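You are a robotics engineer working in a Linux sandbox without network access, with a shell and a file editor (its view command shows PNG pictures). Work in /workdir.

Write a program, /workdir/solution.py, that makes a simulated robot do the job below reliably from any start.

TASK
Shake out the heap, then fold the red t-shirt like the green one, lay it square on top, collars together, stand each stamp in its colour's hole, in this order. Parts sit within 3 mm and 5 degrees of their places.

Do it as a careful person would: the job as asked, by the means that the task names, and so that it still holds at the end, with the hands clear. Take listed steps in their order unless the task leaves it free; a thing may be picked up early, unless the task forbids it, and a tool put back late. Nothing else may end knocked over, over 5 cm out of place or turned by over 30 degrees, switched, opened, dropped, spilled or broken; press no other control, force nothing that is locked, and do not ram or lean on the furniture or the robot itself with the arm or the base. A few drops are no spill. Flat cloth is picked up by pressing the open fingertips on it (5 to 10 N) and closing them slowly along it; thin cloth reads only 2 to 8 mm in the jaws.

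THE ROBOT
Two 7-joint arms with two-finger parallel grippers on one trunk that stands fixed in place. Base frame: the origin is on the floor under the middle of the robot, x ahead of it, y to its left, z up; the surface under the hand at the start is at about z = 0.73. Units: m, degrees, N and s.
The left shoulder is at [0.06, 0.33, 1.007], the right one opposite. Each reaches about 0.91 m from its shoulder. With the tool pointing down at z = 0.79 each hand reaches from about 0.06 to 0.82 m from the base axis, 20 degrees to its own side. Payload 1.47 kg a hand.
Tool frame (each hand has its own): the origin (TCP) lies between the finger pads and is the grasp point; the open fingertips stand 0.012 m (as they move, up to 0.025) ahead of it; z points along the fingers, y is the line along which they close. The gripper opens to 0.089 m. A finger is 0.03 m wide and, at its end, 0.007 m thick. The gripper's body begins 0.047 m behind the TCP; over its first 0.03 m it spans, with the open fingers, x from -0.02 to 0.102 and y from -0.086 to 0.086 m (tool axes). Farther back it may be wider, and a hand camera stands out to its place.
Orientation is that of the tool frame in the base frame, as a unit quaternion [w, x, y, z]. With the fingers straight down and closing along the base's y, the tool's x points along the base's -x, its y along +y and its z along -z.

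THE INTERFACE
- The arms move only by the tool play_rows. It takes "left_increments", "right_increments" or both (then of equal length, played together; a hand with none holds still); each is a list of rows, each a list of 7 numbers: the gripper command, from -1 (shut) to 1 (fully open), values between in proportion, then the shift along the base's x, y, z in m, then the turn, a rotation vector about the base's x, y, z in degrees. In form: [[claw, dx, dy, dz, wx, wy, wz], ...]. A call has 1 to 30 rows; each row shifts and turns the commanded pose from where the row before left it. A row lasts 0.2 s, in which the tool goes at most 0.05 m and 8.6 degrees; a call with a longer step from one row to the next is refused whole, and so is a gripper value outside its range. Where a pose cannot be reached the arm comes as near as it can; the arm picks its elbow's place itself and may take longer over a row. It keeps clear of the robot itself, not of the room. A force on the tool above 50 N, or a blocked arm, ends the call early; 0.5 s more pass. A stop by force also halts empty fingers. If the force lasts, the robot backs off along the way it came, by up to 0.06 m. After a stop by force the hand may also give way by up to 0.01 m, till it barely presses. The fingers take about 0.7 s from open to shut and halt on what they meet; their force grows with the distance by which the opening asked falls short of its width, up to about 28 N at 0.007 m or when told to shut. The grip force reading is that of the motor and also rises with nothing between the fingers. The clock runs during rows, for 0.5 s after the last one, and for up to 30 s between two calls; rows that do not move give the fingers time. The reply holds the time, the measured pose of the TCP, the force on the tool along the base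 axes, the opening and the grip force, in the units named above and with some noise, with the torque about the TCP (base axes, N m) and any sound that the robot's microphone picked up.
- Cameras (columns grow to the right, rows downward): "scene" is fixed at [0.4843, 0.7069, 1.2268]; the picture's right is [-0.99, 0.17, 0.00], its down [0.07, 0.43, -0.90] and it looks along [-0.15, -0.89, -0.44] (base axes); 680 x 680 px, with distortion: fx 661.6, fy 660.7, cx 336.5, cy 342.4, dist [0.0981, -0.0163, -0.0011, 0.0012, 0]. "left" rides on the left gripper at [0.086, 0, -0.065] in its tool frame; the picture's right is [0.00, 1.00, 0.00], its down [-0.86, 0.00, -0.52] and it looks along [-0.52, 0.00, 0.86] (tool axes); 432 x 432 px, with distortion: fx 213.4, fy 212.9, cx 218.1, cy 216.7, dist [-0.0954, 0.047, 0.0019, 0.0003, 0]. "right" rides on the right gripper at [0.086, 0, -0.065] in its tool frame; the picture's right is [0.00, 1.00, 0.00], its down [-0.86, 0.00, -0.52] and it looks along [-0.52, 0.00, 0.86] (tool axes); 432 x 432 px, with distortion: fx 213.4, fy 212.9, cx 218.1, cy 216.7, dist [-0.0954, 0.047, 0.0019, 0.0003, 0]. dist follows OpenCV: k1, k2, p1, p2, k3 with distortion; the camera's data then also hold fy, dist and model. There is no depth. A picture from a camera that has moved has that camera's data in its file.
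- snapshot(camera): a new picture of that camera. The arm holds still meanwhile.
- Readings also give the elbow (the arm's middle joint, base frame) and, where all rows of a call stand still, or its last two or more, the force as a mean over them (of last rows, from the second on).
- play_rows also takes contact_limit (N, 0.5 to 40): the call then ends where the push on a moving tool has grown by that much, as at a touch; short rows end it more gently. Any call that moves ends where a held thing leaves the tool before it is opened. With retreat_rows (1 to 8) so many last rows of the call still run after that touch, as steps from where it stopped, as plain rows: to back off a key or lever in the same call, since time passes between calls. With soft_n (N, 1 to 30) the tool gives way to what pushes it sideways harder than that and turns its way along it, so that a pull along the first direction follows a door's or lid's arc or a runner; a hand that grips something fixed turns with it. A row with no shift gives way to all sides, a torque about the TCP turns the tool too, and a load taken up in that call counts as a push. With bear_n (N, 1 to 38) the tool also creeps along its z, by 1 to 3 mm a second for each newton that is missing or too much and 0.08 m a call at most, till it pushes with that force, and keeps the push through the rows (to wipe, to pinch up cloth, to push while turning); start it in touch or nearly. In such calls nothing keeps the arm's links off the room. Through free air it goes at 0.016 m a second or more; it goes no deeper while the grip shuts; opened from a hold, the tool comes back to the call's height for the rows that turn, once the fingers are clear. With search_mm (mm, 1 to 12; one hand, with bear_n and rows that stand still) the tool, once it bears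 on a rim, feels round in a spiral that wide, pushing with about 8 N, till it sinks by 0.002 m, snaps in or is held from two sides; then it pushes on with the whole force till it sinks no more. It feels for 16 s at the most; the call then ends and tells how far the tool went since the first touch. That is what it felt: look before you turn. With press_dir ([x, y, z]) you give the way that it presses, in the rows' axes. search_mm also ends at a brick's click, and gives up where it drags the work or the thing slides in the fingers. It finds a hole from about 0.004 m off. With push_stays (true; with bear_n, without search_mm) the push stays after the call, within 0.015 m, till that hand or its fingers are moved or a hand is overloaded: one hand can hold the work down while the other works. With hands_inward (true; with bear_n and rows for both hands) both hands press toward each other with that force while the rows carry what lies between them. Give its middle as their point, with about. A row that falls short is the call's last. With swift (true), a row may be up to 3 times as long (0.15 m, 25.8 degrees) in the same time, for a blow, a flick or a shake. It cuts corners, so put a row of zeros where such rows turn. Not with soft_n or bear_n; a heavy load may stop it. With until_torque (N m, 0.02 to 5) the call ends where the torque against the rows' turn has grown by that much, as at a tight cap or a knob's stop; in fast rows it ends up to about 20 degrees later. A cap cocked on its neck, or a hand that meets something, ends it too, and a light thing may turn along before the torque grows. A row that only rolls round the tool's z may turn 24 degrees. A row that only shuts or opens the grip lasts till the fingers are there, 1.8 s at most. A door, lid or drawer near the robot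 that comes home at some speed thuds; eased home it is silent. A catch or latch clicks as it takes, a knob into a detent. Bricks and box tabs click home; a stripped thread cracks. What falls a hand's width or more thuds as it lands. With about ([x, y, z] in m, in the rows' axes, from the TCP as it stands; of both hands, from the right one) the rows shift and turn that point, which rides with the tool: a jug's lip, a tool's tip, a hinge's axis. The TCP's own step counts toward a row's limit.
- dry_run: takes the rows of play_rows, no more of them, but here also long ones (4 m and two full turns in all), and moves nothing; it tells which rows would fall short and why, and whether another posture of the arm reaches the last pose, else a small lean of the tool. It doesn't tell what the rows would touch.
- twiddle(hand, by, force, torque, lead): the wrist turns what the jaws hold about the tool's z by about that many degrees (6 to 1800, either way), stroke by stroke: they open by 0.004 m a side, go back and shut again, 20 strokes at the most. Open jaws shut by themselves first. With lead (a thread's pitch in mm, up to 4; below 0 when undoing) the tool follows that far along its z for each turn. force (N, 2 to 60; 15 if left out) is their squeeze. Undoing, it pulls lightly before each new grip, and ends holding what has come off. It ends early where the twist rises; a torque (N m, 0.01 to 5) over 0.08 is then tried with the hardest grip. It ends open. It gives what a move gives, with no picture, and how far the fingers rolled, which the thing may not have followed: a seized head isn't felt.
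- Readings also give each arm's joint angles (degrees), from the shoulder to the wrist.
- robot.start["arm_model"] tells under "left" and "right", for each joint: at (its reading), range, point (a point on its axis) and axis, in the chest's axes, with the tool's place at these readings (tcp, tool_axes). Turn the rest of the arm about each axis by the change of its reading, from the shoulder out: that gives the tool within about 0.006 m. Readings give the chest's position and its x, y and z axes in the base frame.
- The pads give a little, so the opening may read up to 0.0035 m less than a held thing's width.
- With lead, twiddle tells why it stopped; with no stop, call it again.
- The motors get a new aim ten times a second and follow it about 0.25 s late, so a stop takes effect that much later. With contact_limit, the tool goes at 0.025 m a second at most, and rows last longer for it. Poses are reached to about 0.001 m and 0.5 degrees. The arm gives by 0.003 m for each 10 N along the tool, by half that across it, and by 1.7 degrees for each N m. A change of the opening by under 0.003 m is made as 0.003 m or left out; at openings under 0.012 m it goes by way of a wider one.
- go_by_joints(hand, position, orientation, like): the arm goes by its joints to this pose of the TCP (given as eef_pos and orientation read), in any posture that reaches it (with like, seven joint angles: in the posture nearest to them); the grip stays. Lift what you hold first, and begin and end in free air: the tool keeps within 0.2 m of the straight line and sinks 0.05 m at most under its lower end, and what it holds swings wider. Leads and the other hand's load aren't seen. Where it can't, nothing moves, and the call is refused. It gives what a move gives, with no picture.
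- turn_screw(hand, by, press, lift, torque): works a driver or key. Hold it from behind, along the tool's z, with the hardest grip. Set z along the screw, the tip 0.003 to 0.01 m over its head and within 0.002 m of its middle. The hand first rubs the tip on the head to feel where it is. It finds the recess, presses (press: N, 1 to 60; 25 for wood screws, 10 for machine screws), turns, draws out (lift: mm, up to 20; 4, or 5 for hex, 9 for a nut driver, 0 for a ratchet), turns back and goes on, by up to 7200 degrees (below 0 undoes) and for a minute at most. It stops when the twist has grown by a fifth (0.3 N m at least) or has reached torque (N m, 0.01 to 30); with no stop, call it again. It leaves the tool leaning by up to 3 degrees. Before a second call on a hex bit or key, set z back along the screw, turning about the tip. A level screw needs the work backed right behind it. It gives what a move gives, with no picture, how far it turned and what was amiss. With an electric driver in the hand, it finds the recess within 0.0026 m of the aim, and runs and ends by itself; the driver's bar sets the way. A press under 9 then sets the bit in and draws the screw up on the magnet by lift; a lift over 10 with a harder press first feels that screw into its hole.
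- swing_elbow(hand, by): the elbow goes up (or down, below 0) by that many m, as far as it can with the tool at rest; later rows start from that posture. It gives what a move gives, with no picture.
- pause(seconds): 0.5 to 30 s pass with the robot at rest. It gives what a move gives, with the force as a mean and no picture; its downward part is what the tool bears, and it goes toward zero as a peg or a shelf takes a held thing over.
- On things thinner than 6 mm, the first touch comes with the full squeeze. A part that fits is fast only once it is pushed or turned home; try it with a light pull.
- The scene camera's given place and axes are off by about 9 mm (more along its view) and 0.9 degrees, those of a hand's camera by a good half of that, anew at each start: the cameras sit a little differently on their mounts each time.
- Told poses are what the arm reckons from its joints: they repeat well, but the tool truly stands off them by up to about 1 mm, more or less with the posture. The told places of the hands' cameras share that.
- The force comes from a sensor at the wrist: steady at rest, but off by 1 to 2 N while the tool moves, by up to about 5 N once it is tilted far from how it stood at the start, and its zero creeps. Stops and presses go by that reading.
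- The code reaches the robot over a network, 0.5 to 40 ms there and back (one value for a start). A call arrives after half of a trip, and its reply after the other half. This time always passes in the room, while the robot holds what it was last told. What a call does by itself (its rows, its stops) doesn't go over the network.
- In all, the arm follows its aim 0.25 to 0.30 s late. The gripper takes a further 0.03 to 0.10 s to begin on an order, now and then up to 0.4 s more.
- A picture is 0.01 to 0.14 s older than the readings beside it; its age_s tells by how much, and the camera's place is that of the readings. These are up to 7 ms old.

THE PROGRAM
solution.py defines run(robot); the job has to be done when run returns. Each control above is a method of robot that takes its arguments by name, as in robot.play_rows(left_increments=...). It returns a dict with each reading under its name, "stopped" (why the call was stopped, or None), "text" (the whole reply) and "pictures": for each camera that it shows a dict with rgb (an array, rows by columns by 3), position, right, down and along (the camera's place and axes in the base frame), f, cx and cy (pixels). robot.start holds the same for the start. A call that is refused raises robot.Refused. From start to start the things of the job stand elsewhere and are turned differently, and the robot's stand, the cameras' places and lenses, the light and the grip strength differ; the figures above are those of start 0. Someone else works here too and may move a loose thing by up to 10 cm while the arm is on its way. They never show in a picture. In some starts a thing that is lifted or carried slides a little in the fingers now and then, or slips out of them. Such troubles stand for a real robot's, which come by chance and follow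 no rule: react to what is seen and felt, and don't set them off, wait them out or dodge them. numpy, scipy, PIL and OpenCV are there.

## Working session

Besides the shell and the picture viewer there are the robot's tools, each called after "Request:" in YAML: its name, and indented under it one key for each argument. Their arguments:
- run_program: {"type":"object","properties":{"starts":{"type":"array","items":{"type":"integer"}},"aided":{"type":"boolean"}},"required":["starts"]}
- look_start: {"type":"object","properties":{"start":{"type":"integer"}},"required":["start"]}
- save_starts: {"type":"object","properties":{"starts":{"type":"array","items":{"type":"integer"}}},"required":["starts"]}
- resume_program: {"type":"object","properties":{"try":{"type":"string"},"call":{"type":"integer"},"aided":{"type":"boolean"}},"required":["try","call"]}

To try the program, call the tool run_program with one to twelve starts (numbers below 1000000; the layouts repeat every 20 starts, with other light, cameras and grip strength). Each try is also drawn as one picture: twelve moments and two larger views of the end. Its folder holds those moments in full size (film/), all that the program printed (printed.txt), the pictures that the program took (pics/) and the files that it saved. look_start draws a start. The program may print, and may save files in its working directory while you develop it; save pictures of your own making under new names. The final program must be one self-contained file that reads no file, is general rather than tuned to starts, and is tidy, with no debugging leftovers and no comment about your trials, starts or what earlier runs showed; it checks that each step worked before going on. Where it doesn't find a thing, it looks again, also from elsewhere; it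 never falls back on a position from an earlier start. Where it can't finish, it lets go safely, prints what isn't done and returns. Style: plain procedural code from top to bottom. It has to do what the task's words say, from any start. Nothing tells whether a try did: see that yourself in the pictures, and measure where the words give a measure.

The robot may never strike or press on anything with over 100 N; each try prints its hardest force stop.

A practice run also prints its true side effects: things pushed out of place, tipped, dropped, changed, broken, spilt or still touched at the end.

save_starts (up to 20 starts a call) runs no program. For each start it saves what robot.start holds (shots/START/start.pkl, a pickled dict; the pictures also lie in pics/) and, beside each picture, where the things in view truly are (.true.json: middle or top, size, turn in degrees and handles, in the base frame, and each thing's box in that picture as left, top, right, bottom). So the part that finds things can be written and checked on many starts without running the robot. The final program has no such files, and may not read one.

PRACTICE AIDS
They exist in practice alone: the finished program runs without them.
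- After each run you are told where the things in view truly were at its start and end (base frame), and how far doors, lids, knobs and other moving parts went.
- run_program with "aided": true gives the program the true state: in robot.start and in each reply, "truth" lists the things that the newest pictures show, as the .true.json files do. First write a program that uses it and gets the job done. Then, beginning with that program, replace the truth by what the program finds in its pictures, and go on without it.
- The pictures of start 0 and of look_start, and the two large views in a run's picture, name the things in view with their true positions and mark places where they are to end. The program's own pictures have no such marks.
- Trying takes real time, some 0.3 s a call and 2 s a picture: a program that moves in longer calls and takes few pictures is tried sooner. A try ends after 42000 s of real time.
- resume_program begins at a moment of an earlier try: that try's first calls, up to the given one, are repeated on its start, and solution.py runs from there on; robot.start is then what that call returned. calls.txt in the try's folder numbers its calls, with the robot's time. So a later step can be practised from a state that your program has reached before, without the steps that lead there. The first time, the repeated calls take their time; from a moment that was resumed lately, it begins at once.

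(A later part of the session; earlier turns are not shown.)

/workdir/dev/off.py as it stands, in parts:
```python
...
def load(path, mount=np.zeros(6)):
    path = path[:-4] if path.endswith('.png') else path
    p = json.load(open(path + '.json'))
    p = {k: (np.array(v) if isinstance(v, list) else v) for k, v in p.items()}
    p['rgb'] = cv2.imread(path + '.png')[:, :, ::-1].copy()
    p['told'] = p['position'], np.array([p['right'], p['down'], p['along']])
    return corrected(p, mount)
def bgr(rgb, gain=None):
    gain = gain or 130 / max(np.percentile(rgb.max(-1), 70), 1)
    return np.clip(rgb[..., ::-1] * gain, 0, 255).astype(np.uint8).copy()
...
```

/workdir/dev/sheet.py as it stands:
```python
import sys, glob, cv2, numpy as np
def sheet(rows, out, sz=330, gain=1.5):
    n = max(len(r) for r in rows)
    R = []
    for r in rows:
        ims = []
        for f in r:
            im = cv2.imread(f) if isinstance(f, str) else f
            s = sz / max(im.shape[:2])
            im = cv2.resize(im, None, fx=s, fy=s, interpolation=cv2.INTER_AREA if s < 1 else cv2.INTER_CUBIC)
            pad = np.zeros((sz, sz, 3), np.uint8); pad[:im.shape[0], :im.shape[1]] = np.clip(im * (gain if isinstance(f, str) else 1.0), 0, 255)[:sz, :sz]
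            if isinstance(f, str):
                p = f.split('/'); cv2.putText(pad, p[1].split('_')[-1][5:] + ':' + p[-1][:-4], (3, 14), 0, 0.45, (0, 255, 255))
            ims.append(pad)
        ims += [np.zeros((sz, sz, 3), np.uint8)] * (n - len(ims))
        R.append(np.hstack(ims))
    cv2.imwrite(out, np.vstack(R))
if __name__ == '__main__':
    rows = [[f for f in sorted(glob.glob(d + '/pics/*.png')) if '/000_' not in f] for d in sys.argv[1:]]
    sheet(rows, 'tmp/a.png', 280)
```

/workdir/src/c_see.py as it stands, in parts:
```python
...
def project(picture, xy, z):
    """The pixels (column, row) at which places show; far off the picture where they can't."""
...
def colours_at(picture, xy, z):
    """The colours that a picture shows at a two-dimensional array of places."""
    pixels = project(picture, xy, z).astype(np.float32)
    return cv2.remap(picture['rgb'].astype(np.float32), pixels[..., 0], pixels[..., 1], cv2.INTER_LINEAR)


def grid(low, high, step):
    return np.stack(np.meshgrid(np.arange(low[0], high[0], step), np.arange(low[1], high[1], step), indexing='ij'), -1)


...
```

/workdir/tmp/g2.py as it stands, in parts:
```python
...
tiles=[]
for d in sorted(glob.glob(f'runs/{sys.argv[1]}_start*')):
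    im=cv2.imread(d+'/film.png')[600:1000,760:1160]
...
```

Request:
run_program:
  starts: [202,203,204,205,206,207,208,209,210,211,212,213]

```text
start 202: the program ran to its end; ended at 1781 s after 992 calls; force stops 0; side effects: none; picture: runs/028_start202/film.png
truly, at the start (base frame, m): red t-shirt middle [0.431, 0.154, 0.758], its own corners (two of the hem, then the upper outer ends) [[0.489, 0.124, 0.732], [0.478, 0.215, 0.732], [0.453, 0.248, 0.731], [0.458, 0.065, 0.731]], the middle of its top edge [0.337, 0.194, 0.732], 20% lying open; red peg stamp middle [0.644, -0.241, 0.758], turned -57.0 degrees; orange peg stamp middle [0.686, -0.157, 0.758], turned -102.0 degrees; yellow peg stamp middle [0.659, -0.292, 0.758], turned -124.0 degrees; green peg stamp middle [0.598, -0.227, 0.758], turned -54.0 degrees; blue peg stamp middle [0.578, -0.344, 0.758], turned -60.0 degrees; purple peg stamp middle [0.608, -0.127, 0.758], turned -67.0 degrees; folded green t-shirt middle [0.367, -0.268, 0.744], turned -91.0 degrees; gift tray middle [0.367, -0.245, 0.742], turned -90.0 degrees
truly, at the end (base frame, m): red t-shirt middle [0.359, -0.269, 0.768], its own corners (two of the hem, then the upper outer ends) [[0.456, -0.224, 0.764], [0.443, -0.285, 0.774], [0.426, -0.28, 0.78], [0.369, -0.282, 0.764]], the middle of its top edge [0.47, -0.258, 0.759], 27% lying open; red peg stamp middle [0.483, -0.128, 0.762], turned -57.0 degrees; orange peg stamp middle [0.436, -0.129, 0.762], turned -27.0 degrees; yellow peg stamp middle [0.39, -0.128, 0.762], turned -64.0 degrees; green peg stamp middle [0.346, -0.129, 0.762], turned -9.0 degrees; blue peg stamp middle [0.299, -0.129, 0.762], turned -77.0 degrees; purple peg stamp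 middle [0.253, -0.128, 0.762], turned -53.0 degrees; folded green t-shirt middle [0.368, -0.269, 0.744], turned -91.0 degrees; gift tray middle [0.368, -0.245, 0.742], turned -90.0 degrees
Done: the red t-shirt lies folded on the green one and the stamps stand in their holes.

start 203: the program ran to its end; ended at 810 s after 465 calls; force stops 0; side effects: none; picture: runs/028_start203/film.png
truly, at the start (base frame, m): red t-shirt middle [0.426, 0.15, 0.758], its own corners (two of the hem, then the upper outer ends) [[0.455, 0.091, 0.732], [0.5, 0.171, 0.732], [0.499, 0.212, 0.731], [0.394, 0.062, 0.731]], the middle of its top edge [0.374, 0.238, 0.732], 20% lying open; red peg stamp middle [0.61, -0.21, 0.758], turned -121.0 degrees; orange peg stamp middle [0.632, -0.151, 0.758], turned -101.0 degrees; yellow peg stamp middle [0.666, -0.366, 0.758], turned -96.0 degrees; green peg stamp middle [0.634, -0.105, 0.758], turned -56.0 degrees; blue peg stamp middle [0.66, -0.217, 0.758], turned -57.0 degrees; purple peg stamp middle [0.55, -0.267, 0.758], turned -120.0 degrees; folded green t-shirt middle [0.367, -0.268, 0.744], turned -91.0 degrees; gift tray middle [0.367, -0.245, 0.742], turned -90.0 degrees
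truly, at the end (base frame, m): red t-shirt middle [0.363, -0.264, 0.767], its own corners (two of the hem, then the upper outer ends) [[0.467, -0.237, 0.772], [0.467, -0.286, 0.764], [0.401, -0.277, 0.784], [0.405, -0.318, 0.764]], the middle of its top edge [0.473, -0.269, 0.766], 26% lying open; red peg stamp middle [0.486, -0.126, 0.762], turned -166.0 degrees; orange peg stamp middle [0.44, -0.125, 0.762], turned -100.0 degrees; yellow peg stamp middle [0.395, -0.125, 0.762], turned 145.0 degrees; green peg stamp middle [0.348, -0.125, 0.762], turned 19.0 degrees; blue peg stamp middle [0.303, -0.124, 0.762], turned -12.0 degrees; purple peg stamp middle [0.257, -0.124, 0.762], turned -149.0 degrees; folded green t-shirt middle [0.37, -0.266, 0.744], turned -92.0 degrees; gift tray middle [0.37, -0.242, 0.742], turned -90.0 degrees
Done: the red t-shirt lies folded on the green one and the stamps stand in their holes.

start 204: the program ran to its end; ended at 710 s after 413 calls; force stops 0; side effects: none; picture: runs/028_start204/film.png
truly, at the start (base frame, m): red t-shirt middle [0.432, 0.164, 0.758], its own corners (two of the hem, then the upper outer ends) [[0.492, 0.191, 0.732], [0.413, 0.238, 0.732], [0.373, 0.239, 0.731], [0.519, 0.129, 0.731]], the middle of its top edge [0.343, 0.115, 0.732], 20% lying open; red peg stamp middle [0.636, -0.302, 0.758], turned -106.0 degrees; orange peg stamp middle [0.608, -0.185, 0.758], turned -75.0 degrees; yellow peg stamp middle [0.623, -0.356, 0.758], turned -76.0 degrees; green peg stamp middle [0.58, -0.127, 0.758], turned -65.0 degrees; blue peg stamp middle [0.579, -0.309, 0.758], turned -61.0 degrees; purple peg stamp middle [0.684, -0.109, 0.758], turned -106.0 degrees; folded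 green t-shirt middle [0.367, -0.268, 0.744], turned -91.0 degrees; gift tray middle [0.367, -0.245, 0.742], turned -90.0 degrees
truly, at the end (base frame, m): red t-shirt middle [0.354, -0.273, 0.768], its own corners (two of the hem, then the upper outer ends) [[0.465, -0.239, 0.764], [0.46, -0.294, 0.769], [0.39, -0.338, 0.77], [0.333, -0.293, 0.768]], the middle of its top edge [0.458, -0.273, 0.77], 27% lying open; red peg stamp middle [0.481, -0.127, 0.762], turned -106.0 degrees; orange peg stamp middle [0.435, -0.127, 0.762], turned -75.0 degrees; yellow peg stamp middle [0.389, -0.128, 0.762], turned -121.0 degrees; green peg stamp middle [0.343, -0.128, 0.762], turned -110.0 degrees; blue peg stamp middle [0.296, -0.127, 0.762], turned 168.0 degrees; purple peg stamp middle [0.252, -0.128, 0.762], turned -47.0 degrees; folded green t-shirt middle [0.367, -0.268, 0.744], turned -91.0 degrees; gift tray middle [0.367, -0.244, 0.742], turned -90.0 degrees
Done: the red t-shirt lies folded on the green one and the stamps stand in their holes.

start 205: the program ran to its end; ended at 752 s after 417 calls; force stops 0; side effects: none; picture: runs/028_start205/film.png
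truly, at the start (base frame, m): red t-shirt middle [0.438, 0.165, 0.757], its own corners (two of the hem, then the upper outer ends) [[0.446, 0.172, 0.731], [0.389, 0.158, 0.731], [0.35, 0.149, 0.732], [0.527, 0.186, 0.731]], the middle of its top edge [0.338, 0.204, 0.733], 24% lying open; red peg stamp middle [0.622, -0.308, 0.758], turned -60.0 degrees; orange peg stamp middle [0.607, -0.135, 0.758], turned -109.0 degrees; yellow peg stamp middle [0.672, -0.285, 0.758], turned -65.0 degrees; green peg stamp middle [0.663, -0.197, 0.758], turned -120.0 degrees; blue peg stamp middle [0.659, -0.378, 0.758], turned -113.0 degrees; purple peg stamp middle [0.618, -0.256, 0.758], turned -79.0 degrees; folded green t-shirt middle [0.367, -0.268, 0.744], turned -91.0 degrees; gift tray middle [0.367, -0.245, 0.742], turned -90.0 degrees
truly, at the end (base frame, m): red t-shirt middle [0.358, -0.269, 0.768], its own corners (two of the hem, then the upper outer ends) [[0.469, -0.209, 0.764], [0.458, -0.299, 0.762], [0.404, -0.323, 0.788], [0.31, -0.256, 0.76]], the middle of its top edge [0.459, -0.256, 0.762], 27% lying open; red peg stamp middle [0.486, -0.13, 0.762], turned -45.0 degrees; orange peg stamp middle [0.44, -0.129, 0.762], turned -109.0 degrees; yellow peg stamp middle [0.395, -0.13, 0.762], turned -125.0 degrees; green peg stamp middle [0.349, -0.129, 0.762], turned -180.0 degrees; blue peg stamp middle [0.303, -0.129, 0.762], turned -158.0 degrees; purple peg stamp middle [0.257, -0.129, 0.762], turned 176.0 degrees; folded green t-shirt middle [0.37, -0.269, 0.744], turned -92.0 degrees; gift tray middle [0.37, -0.246, 0.742], turned -90.0 degrees
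Done: the red t-shirt lies folded on the green one and the stamps stand in their holes.

start 206: the program ran to its end; ended at 2778 s after 1554 calls; force stops 0; side effects: none; picture: runs/028_start206/film.png
truly, at the start (base frame, m): red t-shirt middle [0.413, 0.166, 0.758], its own corners (two of the hem, then the upper outer ends) [[0.356, 0.199, 0.732], [0.364, 0.107, 0.732], [0.387, 0.074, 0.731], [0.39, 0.256, 0.731]], the middle of its top edge [0.505, 0.122, 0.732], 20% lying open; red peg stamp middle [0.667, -0.193, 0.758], turned -106.0 degrees; orange peg stamp middle [0.581, -0.105, 0.758], turned -109.0 degrees; yellow peg stamp middle [0.623, -0.354, 0.758], turned -78.0 degrees; green peg stamp middle [0.642, -0.127, 0.758], turned -74.0 degrees; blue peg stamp middle [0.581, -0.297, 0.758], turned -112.0 degrees; purple peg stamp middle [0.543, -0.234, 0.758], turned -88.0 degrees; folded green t-shirt middle [0.367, -0.268, 0.744], turned -91.0 degrees; gift tray middle [0.367, -0.245, 0.742], turned -90.0 degrees
truly, at the end (base frame, m): red t-shirt middle [0.364, -0.268, 0.767], its own corners (two of the hem, then the upper outer ends) [[0.471, -0.251, 0.764], [0.46, -0.303, 0.762], [0.435, -0.268, 0.775], [0.387, -0.304, 0.763]], the middle of its top edge [0.47, -0.249, 0.769], 26% lying open; red peg stamp middle [0.487, -0.128, 0.762], turned -106.0 degrees; orange peg stamp middle [0.442, -0.129, 0.762], turned -109.0 degrees; yellow peg stamp middle [0.396, -0.127, 0.762], turned -123.0 degrees; green peg stamp middle [0.35, -0.127, 0.762], turned 15.0 degrees; blue peg stamp middle [0.303, -0.127, 0.762], turned 169.0 degrees; purple peg stamp middle [0.262, -0.131, 0.763], turned -89.0 degrees; folded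 green t-shirt middle [0.371, -0.268, 0.744], turned -92.0 degrees; gift tray middle [0.371, -0.244, 0.742], turned -91.0 degrees
Done: the red t-shirt lies folded on the green one and the stamps stand in their holes.

start 207: the program ran to its end; ended at 673 s after 385 calls; force stops 0; side effects: none; picture: runs/028_start207/film.png
truly, at the start (base frame, m): red t-shirt middle [0.431, 0.166, 0.758], its own corners (two of the hem, then the upper outer ends) [[0.484, 0.204, 0.732], [0.398, 0.235, 0.732], [0.358, 0.228, 0.731], [0.523, 0.15, 0.731]], the middle of its top edge [0.353, 0.1, 0.732], 21% lying open; red peg stamp middle [0.677, -0.247, 0.758], turned -53.0 degrees; orange peg stamp middle [0.597, -0.192, 0.758], turned -81.0 degrees; yellow peg stamp middle [0.675, -0.404, 0.758], turned -92.0 degrees; green peg stamp middle [0.639, -0.139, 0.758], turned -73.0 degrees; blue peg stamp middle [0.599, -0.241, 0.758], turned -107.0 degrees; purple peg stamp middle [0.552, -0.252, 0.758], turned -68.0 degrees; folded green t-shirt middle [0.367, -0.268, 0.744], turned -91.0 degrees; gift tray middle [0.367, -0.245, 0.742], turned -90.0 degrees
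truly, at the end (base frame, m): red t-shirt middle [0.36, -0.266, 0.767], its own corners (two of the hem, then the upper outer ends) [[0.454, -0.239, 0.77], [0.448, -0.279, 0.77], [0.425, -0.244, 0.774], [0.389, -0.309, 0.764]], the middle of its top edge [0.473, -0.261, 0.767], 27% lying open; red peg stamp middle [0.481, -0.128, 0.762], turned -54.0 degrees; orange peg stamp middle [0.436, -0.128, 0.762], turned -80.0 degrees; yellow peg stamp middle [0.389, -0.128, 0.762], turned 147.0 degrees; green peg stamp middle [0.344, -0.129, 0.762], turned -29.0 degrees; blue peg stamp middle [0.297, -0.129, 0.762], turned -33.0 degrees; purple peg stamp middle [0.252, -0.129, 0.762], turned -54.0 degrees; folded green t-shirt middle [0.367, -0.269, 0.744], turned -91.0 degrees; gift tray middle [0.367, -0.245, 0.742], turned -90.0 degrees
Done: the red t-shirt lies folded on the green one and the stamps stand in their holes.

start 208: the program ran to its end; ended at 974 s after 558 calls; force stops 0; side effects: none; picture: runs/028_start208/film.png
truly, at the start (base frame, m): red t-shirt middle [0.416, 0.151, 0.758], its own corners (two of the hem, then the upper outer ends) [[0.384, 0.094, 0.732], [0.476, 0.103, 0.732], [0.509, 0.126, 0.731], [0.326, 0.127, 0.731]], the middle of its top edge [0.459, 0.244, 0.732], 20% lying open; red peg stamp middle [0.597, -0.263, 0.758], turned -87.0 degrees; orange peg stamp middle [0.609, -0.105, 0.758], turned -119.0 degrees; yellow peg stamp middle [0.623, -0.386, 0.758], turned -82.0 degrees; green peg stamp middle [0.667, -0.226, 0.758], turned -109.0 degrees; blue peg stamp middle [0.558, -0.274, 0.758], turned -92.0 degrees; purple peg stamp middle [0.567, -0.17, 0.758], turned -63.0 degrees; folded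 green t-shirt middle [0.367, -0.268, 0.744], turned -91.0 degrees; gift tray middle [0.367, -0.245, 0.742], turned -90.0 degrees
truly, at the end (base frame, m): red t-shirt middle [0.36, -0.277, 0.768], its own corners (two of the hem, then the upper outer ends) [[0.453, -0.24, 0.764], [0.447, -0.281, 0.763], [0.435, -0.318, 0.774], [0.345, -0.305, 0.765]], the middle of its top edge [0.475, -0.286, 0.758], 27% lying open; red peg stamp middle [0.484, -0.13, 0.762], turned -147.0 degrees; orange peg stamp middle [0.437, -0.13, 0.762], turned -120.0 degrees; yellow peg stamp middle [0.392, -0.13, 0.762], turned -127.0 degrees; green peg stamp middle [0.346, -0.13, 0.762], turned -169.0 degrees; blue peg stamp middle [0.3, -0.13, 0.762], turned -106.0 degrees; purple peg stamp middle [0.254, -0.13, 0.762], turned -63.0 degrees; folded green t-shirt middle [0.368, -0.27, 0.744], turned -92.0 degrees; gift tray middle [0.368, -0.246, 0.742], turned -90.0 degrees
Done: the red t-shirt lies folded on the green one and the stamps stand in their holes.

start 209: the program ran to its end; ended at 2030 s after 1187 calls; force stops 0; side effects: none; picture: runs/028_start209/film.png
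truly, at the start (base frame, m): red t-shirt middle [0.429, 0.169, 0.758], its own corners (two of the hem, then the upper outer ends) [[0.464, 0.224, 0.732], [0.373, 0.221, 0.732], [0.338, 0.2, 0.731], [0.52, 0.187, 0.731]], the middle of its top edge [0.38, 0.079, 0.732], 20% lying open; red peg stamp middle [0.649, -0.255, 0.758], turned -62.0 degrees; orange peg stamp middle [0.613, -0.181, 0.758], turned -95.0 degrees; yellow peg stamp middle [0.549, -0.263, 0.758], turned -68.0 degrees; green peg stamp middle [0.602, -0.138, 0.758], turned -70.0 degrees; blue peg stamp middle [0.659, -0.38, 0.758], turned -50.0 degrees; purple peg stamp middle [0.561, -0.19, 0.758], turned -109.0 degrees; folded green t-shirt middle [0.367, -0.268, 0.744], turned -91.0 degrees; gift tray middle [0.367, -0.245, 0.742], turned -90.0 degrees
truly, at the end (base frame, m): red t-shirt middle [0.359, -0.266, 0.767], its own corners (two of the hem, then the upper outer ends) [[0.466, -0.216, 0.764], [0.457, -0.285, 0.762], [0.398, -0.258, 0.773], [0.39, -0.312, 0.763]], the middle of its top edge [0.467, -0.274, 0.766], 27% lying open; red peg stamp middle [0.48, -0.126, 0.762], turned -62.0 degrees; orange peg stamp middle [0.434, -0.126, 0.762], turned -95.0 degrees; yellow peg stamp middle [0.389, -0.126, 0.762], turned -68.0 degrees; green peg stamp middle [0.343, -0.127, 0.762], turned -25.0 degrees; blue peg stamp middle [0.296, -0.126, 0.762], turned -154.0 degrees; purple peg stamp middle [0.251, -0.127, 0.762], turned 101.0 degrees; folded green t-shirt middle [0.367, -0.267, 0.744], turned -91.0 degrees; gift tray middle [0.366, -0.244, 0.742], turned -90.0 degrees
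Done: the red t-shirt lies folded on the green one and the stamps stand in their holes.

start 210: the program ran to its end; ended at 1140 s after 654 calls; force stops 0; side effects: none; picture: runs/028_start210/film.png
truly, at the start (base frame, m): red t-shirt middle [0.414, 0.167, 0.758], its own corners (two of the hem, then the upper outer ends) [[0.358, 0.202, 0.732], [0.361, 0.111, 0.732], [0.382, 0.076, 0.731], [0.395, 0.258, 0.731]], the middle of its top edge [0.503, 0.118, 0.732], 20% lying open; red peg stamp middle [0.613, -0.223, 0.758], turned -87.0 degrees; orange peg stamp middle [0.685, -0.152, 0.758], turned -106.0 degrees; yellow peg stamp middle [0.673, -0.377, 0.758], turned -90.0 degrees; green peg stamp middle [0.63, -0.156, 0.758], turned -74.0 degrees; blue peg stamp middle [0.55, -0.313, 0.758], turned -58.0 degrees; purple peg stamp middle [0.571, -0.189, 0.758], turned -102.0 degrees; folded green t-shirt middle [0.367, -0.268, 0.744], turned -91.0 degrees; gift tray middle [0.367, -0.245, 0.742], turned -90.0 degrees
truly, at the end (base frame, m): red t-shirt middle [0.354, -0.273, 0.768], its own corners (two of the hem, then the upper outer ends) [[0.469, -0.237, 0.768], [0.464, -0.316, 0.76], [0.401, -0.333, 0.774], [0.322, -0.3, 0.771]], the middle of its top edge [0.457, -0.27, 0.77], 27% lying open; red peg stamp middle [0.479, -0.124, 0.762], turned -73.0 degrees; orange peg stamp middle [0.434, -0.124, 0.762], turned -46.0 degrees; yellow peg stamp middle [0.388, -0.125, 0.762], turned 150.0 degrees; green peg stamp middle [0.342, -0.125, 0.762], turned -43.0 degrees; blue peg stamp middle [0.296, -0.125, 0.762], turned -74.0 degrees; purple peg stamp middle [0.25, -0.125, 0.762], turned -102.0 degrees; folded green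 t-shirt middle [0.366, -0.266, 0.744], turned -91.0 degrees; gift tray middle [0.366, -0.242, 0.742], turned -90.0 degrees
Done: the red t-shirt lies folded on the green one and the stamps stand in their holes.

start 211: the program ran to its end; ended at 2544 s after 1411 calls; force stops 0; side effects: none; picture: runs/028_start211/film.png
truly, at the start (base frame, m): red t-shirt middle [0.425, 0.143, 0.757], its own corners (two of the hem, then the upper outer ends) [[0.431, 0.135, 0.731], [0.424, 0.193, 0.731], [0.42, 0.233, 0.732], [0.434, 0.052, 0.731]], the middle of its top edge [0.477, 0.237, 0.733], 24% lying open; red peg stamp middle [0.642, -0.193, 0.758], turned -119.0 degrees; orange peg stamp middle [0.634, -0.13, 0.758], turned -114.0 degrees; yellow peg stamp middle [0.673, -0.277, 0.758], turned -63.0 degrees; green peg stamp middle [0.557, -0.137, 0.758], turned -91.0 degrees; blue peg stamp middle [0.663, -0.347, 0.758], turned -88.0 degrees; purple peg stamp middle [0.57, -0.202, 0.758], turned -114.0 degrees; folded green t-shirt middle [0.367, -0.268, 0.744], turned -91.0 degrees; gift tray middle [0.367, -0.245, 0.742], turned -90.0 degrees
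truly, at the end (base frame, m): red t-shirt middle [0.358, -0.269, 0.767], its own corners (two of the hem, then the upper outer ends) [[0.46, -0.235, 0.767], [0.461, -0.277, 0.763], [0.415, -0.29, 0.779], [0.362, -0.305, 0.764]], the middle of its top edge [0.466, -0.262, 0.765], 26% lying open; red peg stamp middle [0.482, -0.13, 0.762], turned -119.0 degrees; orange peg stamp middle [0.436, -0.13, 0.762], turned -114.0 degrees; yellow peg stamp middle [0.39, -0.13, 0.762], turned -33.0 degrees; green peg stamp middle [0.343, -0.13, 0.762], turned -32.0 degrees; blue peg stamp middle [0.298, -0.13, 0.762], turned -132.0 degrees; purple peg stamp middle [0.253, -0.13, 0.762], turned -159.0 degrees; folded green t-shirt middle [0.368, -0.27, 0.744], turned -91.0 degrees; gift tray middle [0.367, -0.246, 0.742], turned -90.0 degrees
Done: the red t-shirt lies folded on the green one and the stamps stand in their holes.

start 212: the program ran to its end; ended at 1363 s after 769 calls; force stops 0; side effects: none; picture: runs/028_start212/film.png
truly, at the start (base frame, m): red t-shirt middle [0.43, 0.153, 0.758], its own corners (two of the hem, then the upper outer ends) [[0.484, 0.115, 0.732], [0.485, 0.207, 0.732], [0.465, 0.243, 0.731], [0.445, 0.061, 0.731]], the middle of its top edge [0.343, 0.205, 0.732], 20% lying open; red peg stamp middle [0.65, -0.224, 0.758], turned -119.0 degrees; orange peg stamp middle [0.603, -0.155, 0.758], turned -61.0 degrees; yellow peg stamp middle [0.683, -0.353, 0.758], turned -71.0 degrees; green peg stamp middle [0.547, -0.098, 0.758], turned -79.0 degrees; blue peg stamp middle [0.564, -0.372, 0.758], turned -112.0 degrees; purple peg stamp middle [0.645, -0.11, 0.758], turned -95.0 degrees; folded green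 t-shirt middle [0.367, -0.268, 0.744], turned -91.0 degrees; gift tray middle [0.367, -0.245, 0.742], turned -90.0 degrees
truly, at the end (base frame, m): red t-shirt middle [0.36, -0.269, 0.768], its own corners (two of the hem, then the upper outer ends) [[0.458, -0.237, 0.767], [0.457, -0.287, 0.769], [0.418, -0.281, 0.785], [0.365, -0.299, 0.763]], the middle of its top edge [0.469, -0.263, 0.766], 26% lying open; red peg stamp middle [0.481, -0.128, 0.762], turned -120.0 degrees; orange peg stamp middle [0.435, -0.128, 0.762], turned -61.0 degrees; yellow peg stamp middle [0.389, -0.128, 0.762], turned -41.0 degrees; green peg stamp middle [0.344, -0.129, 0.762], turned -19.0 degrees; blue peg stamp middle [0.298, -0.128, 0.762], turned -126.0 degrees; purple peg stamp middle [0.253, -0.128, 0.762], turned -154.0 degrees; folded green t-shirt middle [0.367, -0.269, 0.744], turned -91.0 degrees; gift tray middle [0.367, -0.245, 0.742], turned -90.0 degrees
Done: the red t-shirt lies folded on the green one and the stamps stand in their holes.

start 213: the program ran to its end; ended at 1942 s after 1085 calls; force stops 0; side effects: none; picture: runs/028_start213/film.png
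truly, at the start (base frame, m): red t-shirt middle [0.437, -0.047, 0.757], its own corners (two of the hem, then the upper outer ends) [[0.448, -0.047, 0.731], [0.396, -0.02, 0.731], [0.361, -0.001, 0.732], [0.519, -0.09, 0.731]], the middle of its top edge [0.388, 0.048, 0.733], 25% lying open; red peg stamp middle [0.674, -0.532, 0.758], turned -102.0 degrees; orange peg stamp middle [0.596, -0.332, 0.758], turned -73.0 degrees; yellow peg stamp middle [0.571, -0.586, 0.758], turned -121.0 degrees; green peg stamp middle [0.661, -0.432, 0.758], turned -88.0 degrees; blue peg stamp middle [0.549, -0.486, 0.758], turned -53.0 degrees; purple peg stamp middle [0.597, -0.479, 0.758], turned -76.0 degrees; folded green t-shirt middle [0.367, -0.468, 0.744], turned -91.0 degrees; gift tray middle [0.367, -0.445, 0.742], turned -90.0 degrees
truly, at the end (base frame, m): red t-shirt middle [0.355, -0.472, 0.769], its own corners (two of the hem, then the upper outer ends) [[0.444, -0.453, 0.768], [0.448, -0.511, 0.759], [0.408, -0.44, 0.785], [0.363, -0.499, 0.768]], the middle of its top edge [0.468, -0.469, 0.76], 26% lying open; red peg stamp middle [0.48, -0.33, 0.762], turned -162.0 degrees; orange peg stamp middle [0.433, -0.33, 0.762], turned -73.0 degrees; yellow peg stamp middle [0.387, -0.33, 0.762], turned 179.0 degrees; green peg stamp middle [0.342, -0.331, 0.762], turned -88.0 degrees; blue peg stamp middle [0.296, -0.331, 0.762], turned -53.0 degrees; purple peg stamp middle [0.25, -0.33, 0.762], turned -60.0 degrees; gift tray middle [0.365, -0.447, 0.742], turned -90.0 degrees
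Done: the red t-shirt lies folded on the green one and the stamps stand in their holes.
```

```bash
cd /workdir; cp solution.py tmp/solution_028.py; cp -r src tmp/src_028; d=runs/028_start206; ls $d/pics/*.png | xargs -n1 basename | sort -n | tail -22 | tr '\n' ' '; echo; tail -125 $d/calls.txt | head -60 | awk '{printf "%s:%s:%s ", $1,$2,substr($4,1,4)}'; ls $d/film; python3 - <<'EOF'
import sys; sys.path.insert(0,'/workdir/dev')
from off import *
fs=sorted(glob.glob('runs/028_start206/pics/*.png'), key=lambda f:int(os.path.basename(f).split('_')[0]))
sheet([fs[-13:-10],fs[-10:-9]+fs[-2:]],'tmp/a.png',432,1.2)
EOF
```

```text
1486_right.png 1492_right.png 1498_right.png 1503_right.png 1507_right.png 1513_right.png 1518_right.png 1530_right.png 1534_right.png 1539_right.png 1544_right.png 1556_right.png 1560_right.png 1565_right.png 1570_right.png 1582_right.png 1587_right.png 1598_right.png 1603_right.png 1614_right.png 1619_right.png 1630_right.png 
1430:2566.0:play 1431:2566.0:snap 1432:2567.0:play 1433:2568.9:go_b 1434:2571.6:play 1435:2573.8:go_b 1436:2575.2:play 1437:2575.2:snap 1438:2576.8:play 1439:2579.6:play 1440:2580.8:play 1441:2585.8:play 1442:2585.8:snap 1443:2587.0:play 1444:2587.8:play 1445:2588.6:play 1446:2590.1:play 1447:2597.8:play 1448:2600.4:play 1449:2601.4:play 1450:2605.0:go_b 1451:2606.3:play 1452:2608.3:go_b 1453:2609.3:play 1454:2609.3:snap 1455:2611.3:go_b 1456:2613.7:go_b 1457:2614.6:play 1458:2614.7:snap 1459:2616.8:go_b 1460:2619.9:play 1461:2622.5:go_b 1462:2623.9:play 1463:2623.9:snap 1464:2625.8:play 1465:2629.4:play 1466:2630.6:play 1467:2636.4:play 1468:2636.4:snap 1469:2637.6:play 1470:2638.4:play 1471:2639.2:play 1472:2641.1:play 1473:2642.9:play 1474:2646.3:play 1475:2647.3:play 1476:2650.9:go_b 1477:2652.1:play 1478:2654.2:go_b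 1479:2655.2:play 1480:2655.2:snap 1481:2656.8:go_b 1482:2660.0:go_b 1483:2661.0:play 1484:2661.0:snap 1485:2663.2:go_b 1486:2665.9:play 1487:2668.0:go_b 1488:2669.4:play 1489:2669.4:snap 00_0s.png
01_77s.png
02_128s.png
03_249s.png
04_481s.png
05_736s.png
06_905s.png
07_1236s.png
08_1691s.png
09_2189s.png
10_2428s.png
11_2778s.png
```

View /workdir/tmp/a.png

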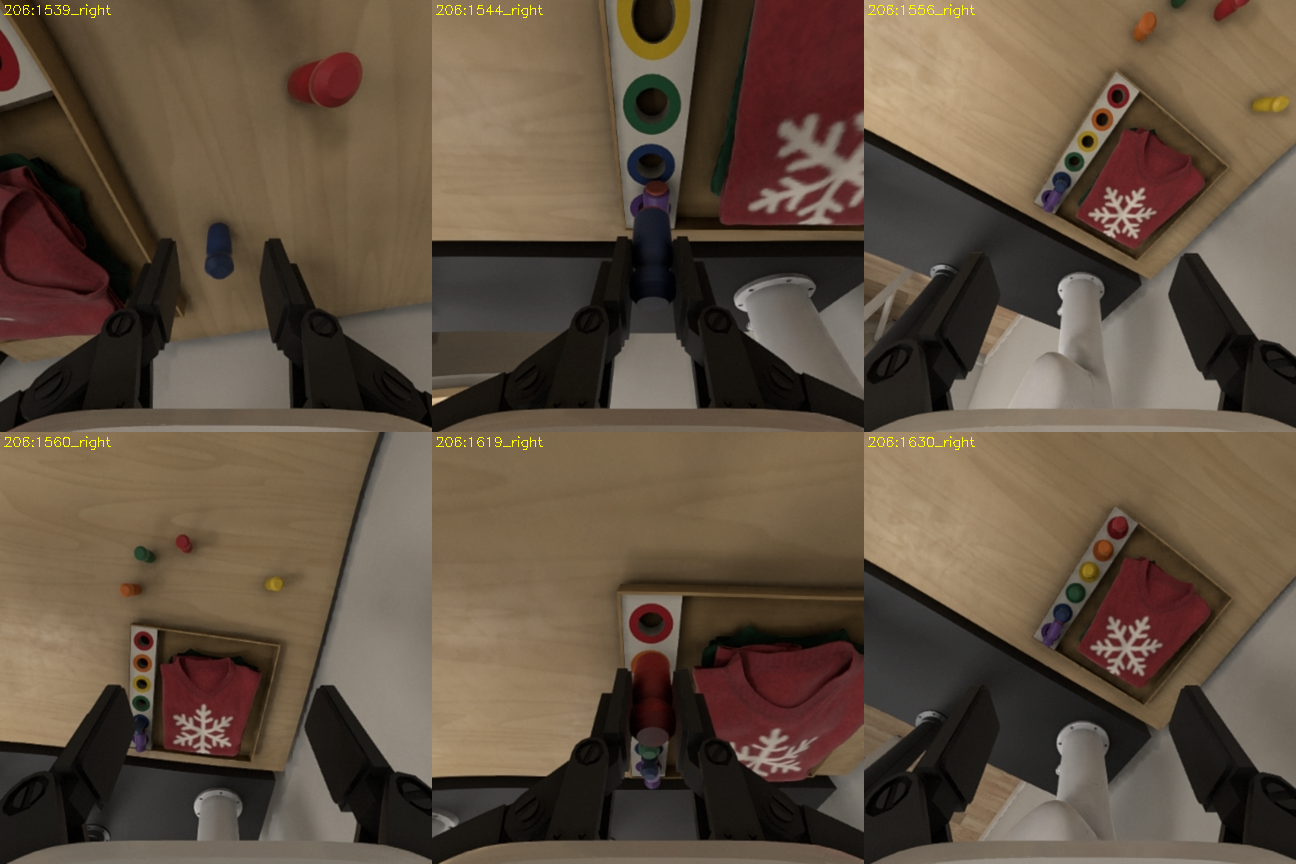

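```bash
cd /workdir; python3 - <<'EOF'
import sys; sys.path.insert(0,'/workdir/dev')
from off import *
fs=sorted(glob.glob('runs/028_start206/pics/*.png'), key=lambda f:int(os.path.basename(f).split('_')[0]))
g=fs[-35:-15]
sheet([g[i:i+5] for i in range(0,20,5)],'tmp/a.png',300,1.3)
EOF
```

```text
(no output)
```

View /workdir/tmp/a.png

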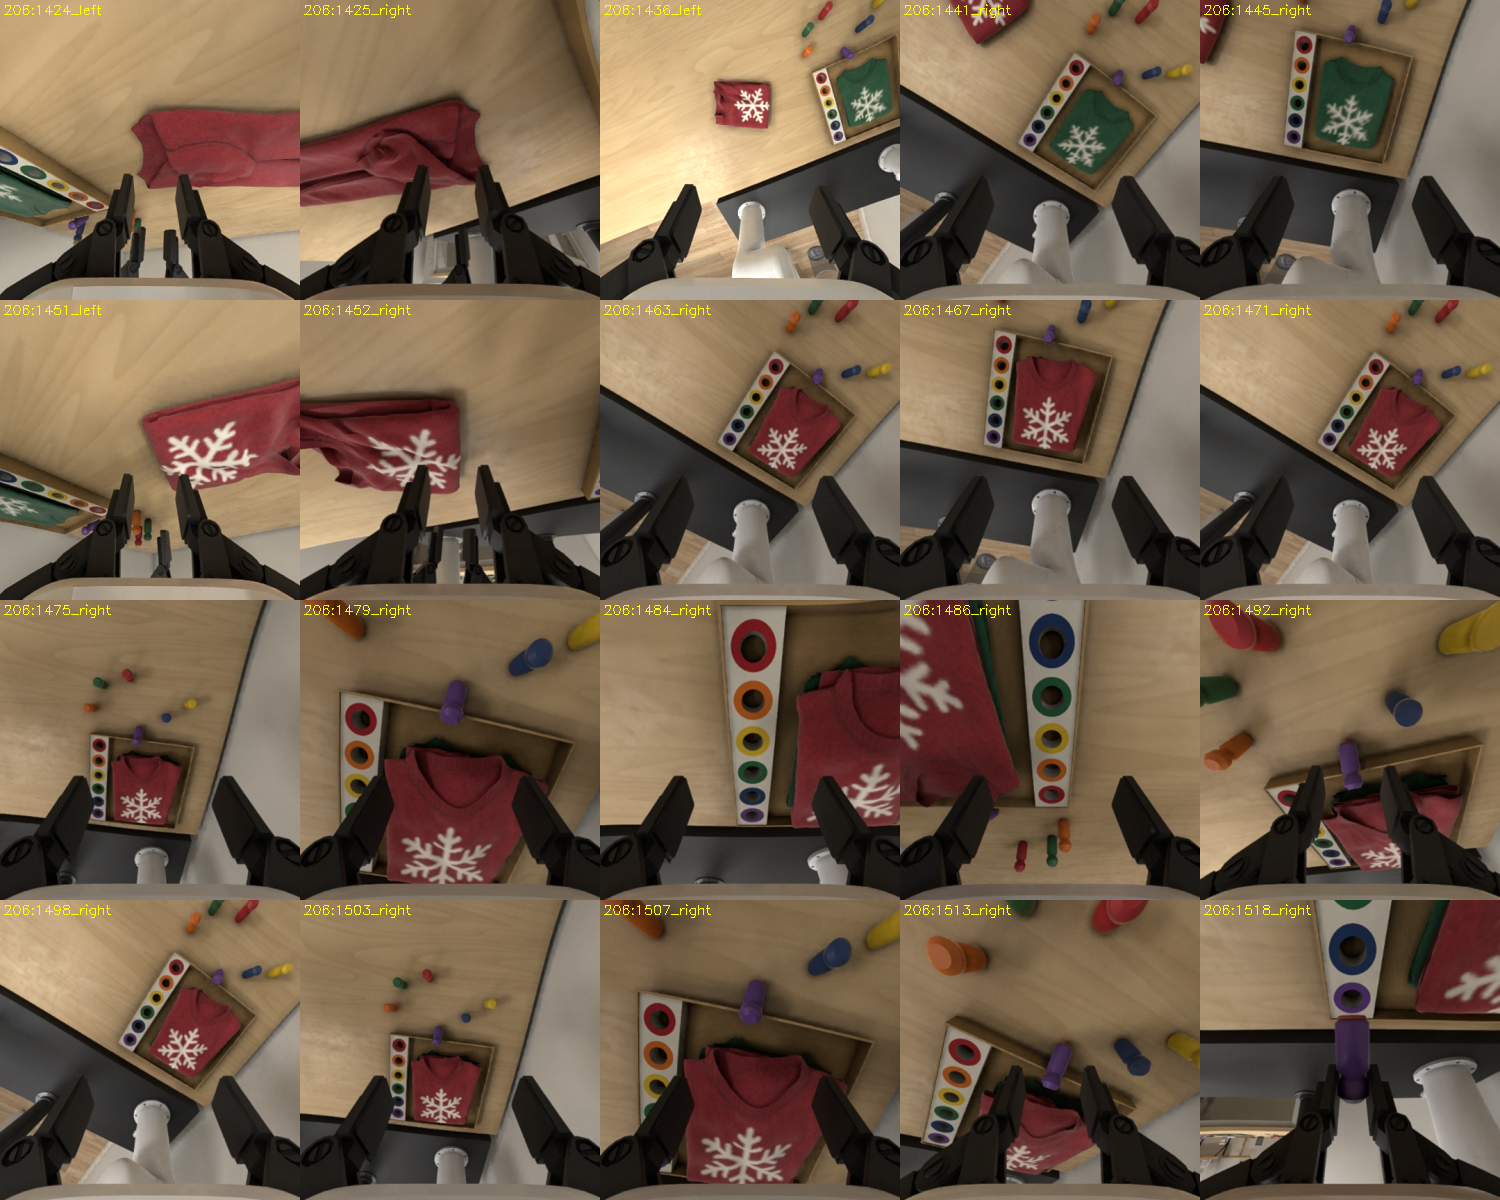

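```bash
cd /workdir; python3 - <<'EOF'
import sys; sys.path.insert(0,'/workdir/dev')
from off import *
fs=sorted(glob.glob('runs/028_start206/pics/*.png'), key=lambda f:int(os.path.basename(f).split('_')[0]))
t=[]
for f in fs[3:-27]:
    p=load(f); u=project(p,np.array([0.535,-0.234]),0.75)
    if 10<u[0]<422 and 10<u[1]<330 and p['place'][2]>1.0:
        im=cv2.getRectSubPix(bgr(p['rgb']),(60,60),tuple(map(float,u))); im=cv2.resize(im,(96,96),interpolation=cv2.INTER_CUBIC)
        cv2.putText(im,os.path.basename(f)[:-8],(1,10),0,0.4,(0,255,255)); t.append(im)
print(len(t)); t+=[t[0]*0]*(-len(t)%14)
cv2.imwrite('tmp/a.png',np.vstack([np.hstack(t[i:i+14]) for i in range(0,len(t),14)]))
EOF
cat > tmp/g5.py <<'EOF'
"""End states from a run's last picture: g5.py RUN"""
import sys; sys.path.insert(0,'/workdir/dev')
from off import *
t=[]
for d in sorted(glob.glob(f'runs/{sys.argv[1]}_start*')):
    f=sorted(glob.glob(d+'/pics/*.png'), key=lambda f:int(os.path.basename(f).split('_')[0]))[-1]
    n=int(d.split('start')[-1]); c=np.array([0.367,-0.245-0.2*(n%20==13)])
    im=bgr(colours_at(load(f),grid(c-0.165,c+0.165,0.001),0.766))[::-1,::-1]
    im=np.uint8(255*(im/255.)**0.75); cv2.putText(im,str(n),(3,16),0,0.6,(0,255,255),2); t.append(im)
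sheet([t[i:i+4] for i in range(0,len(t),4)],'tmp/b.png',310)
EOF
python3 tmp/g5.py 028
```

```text
102
```

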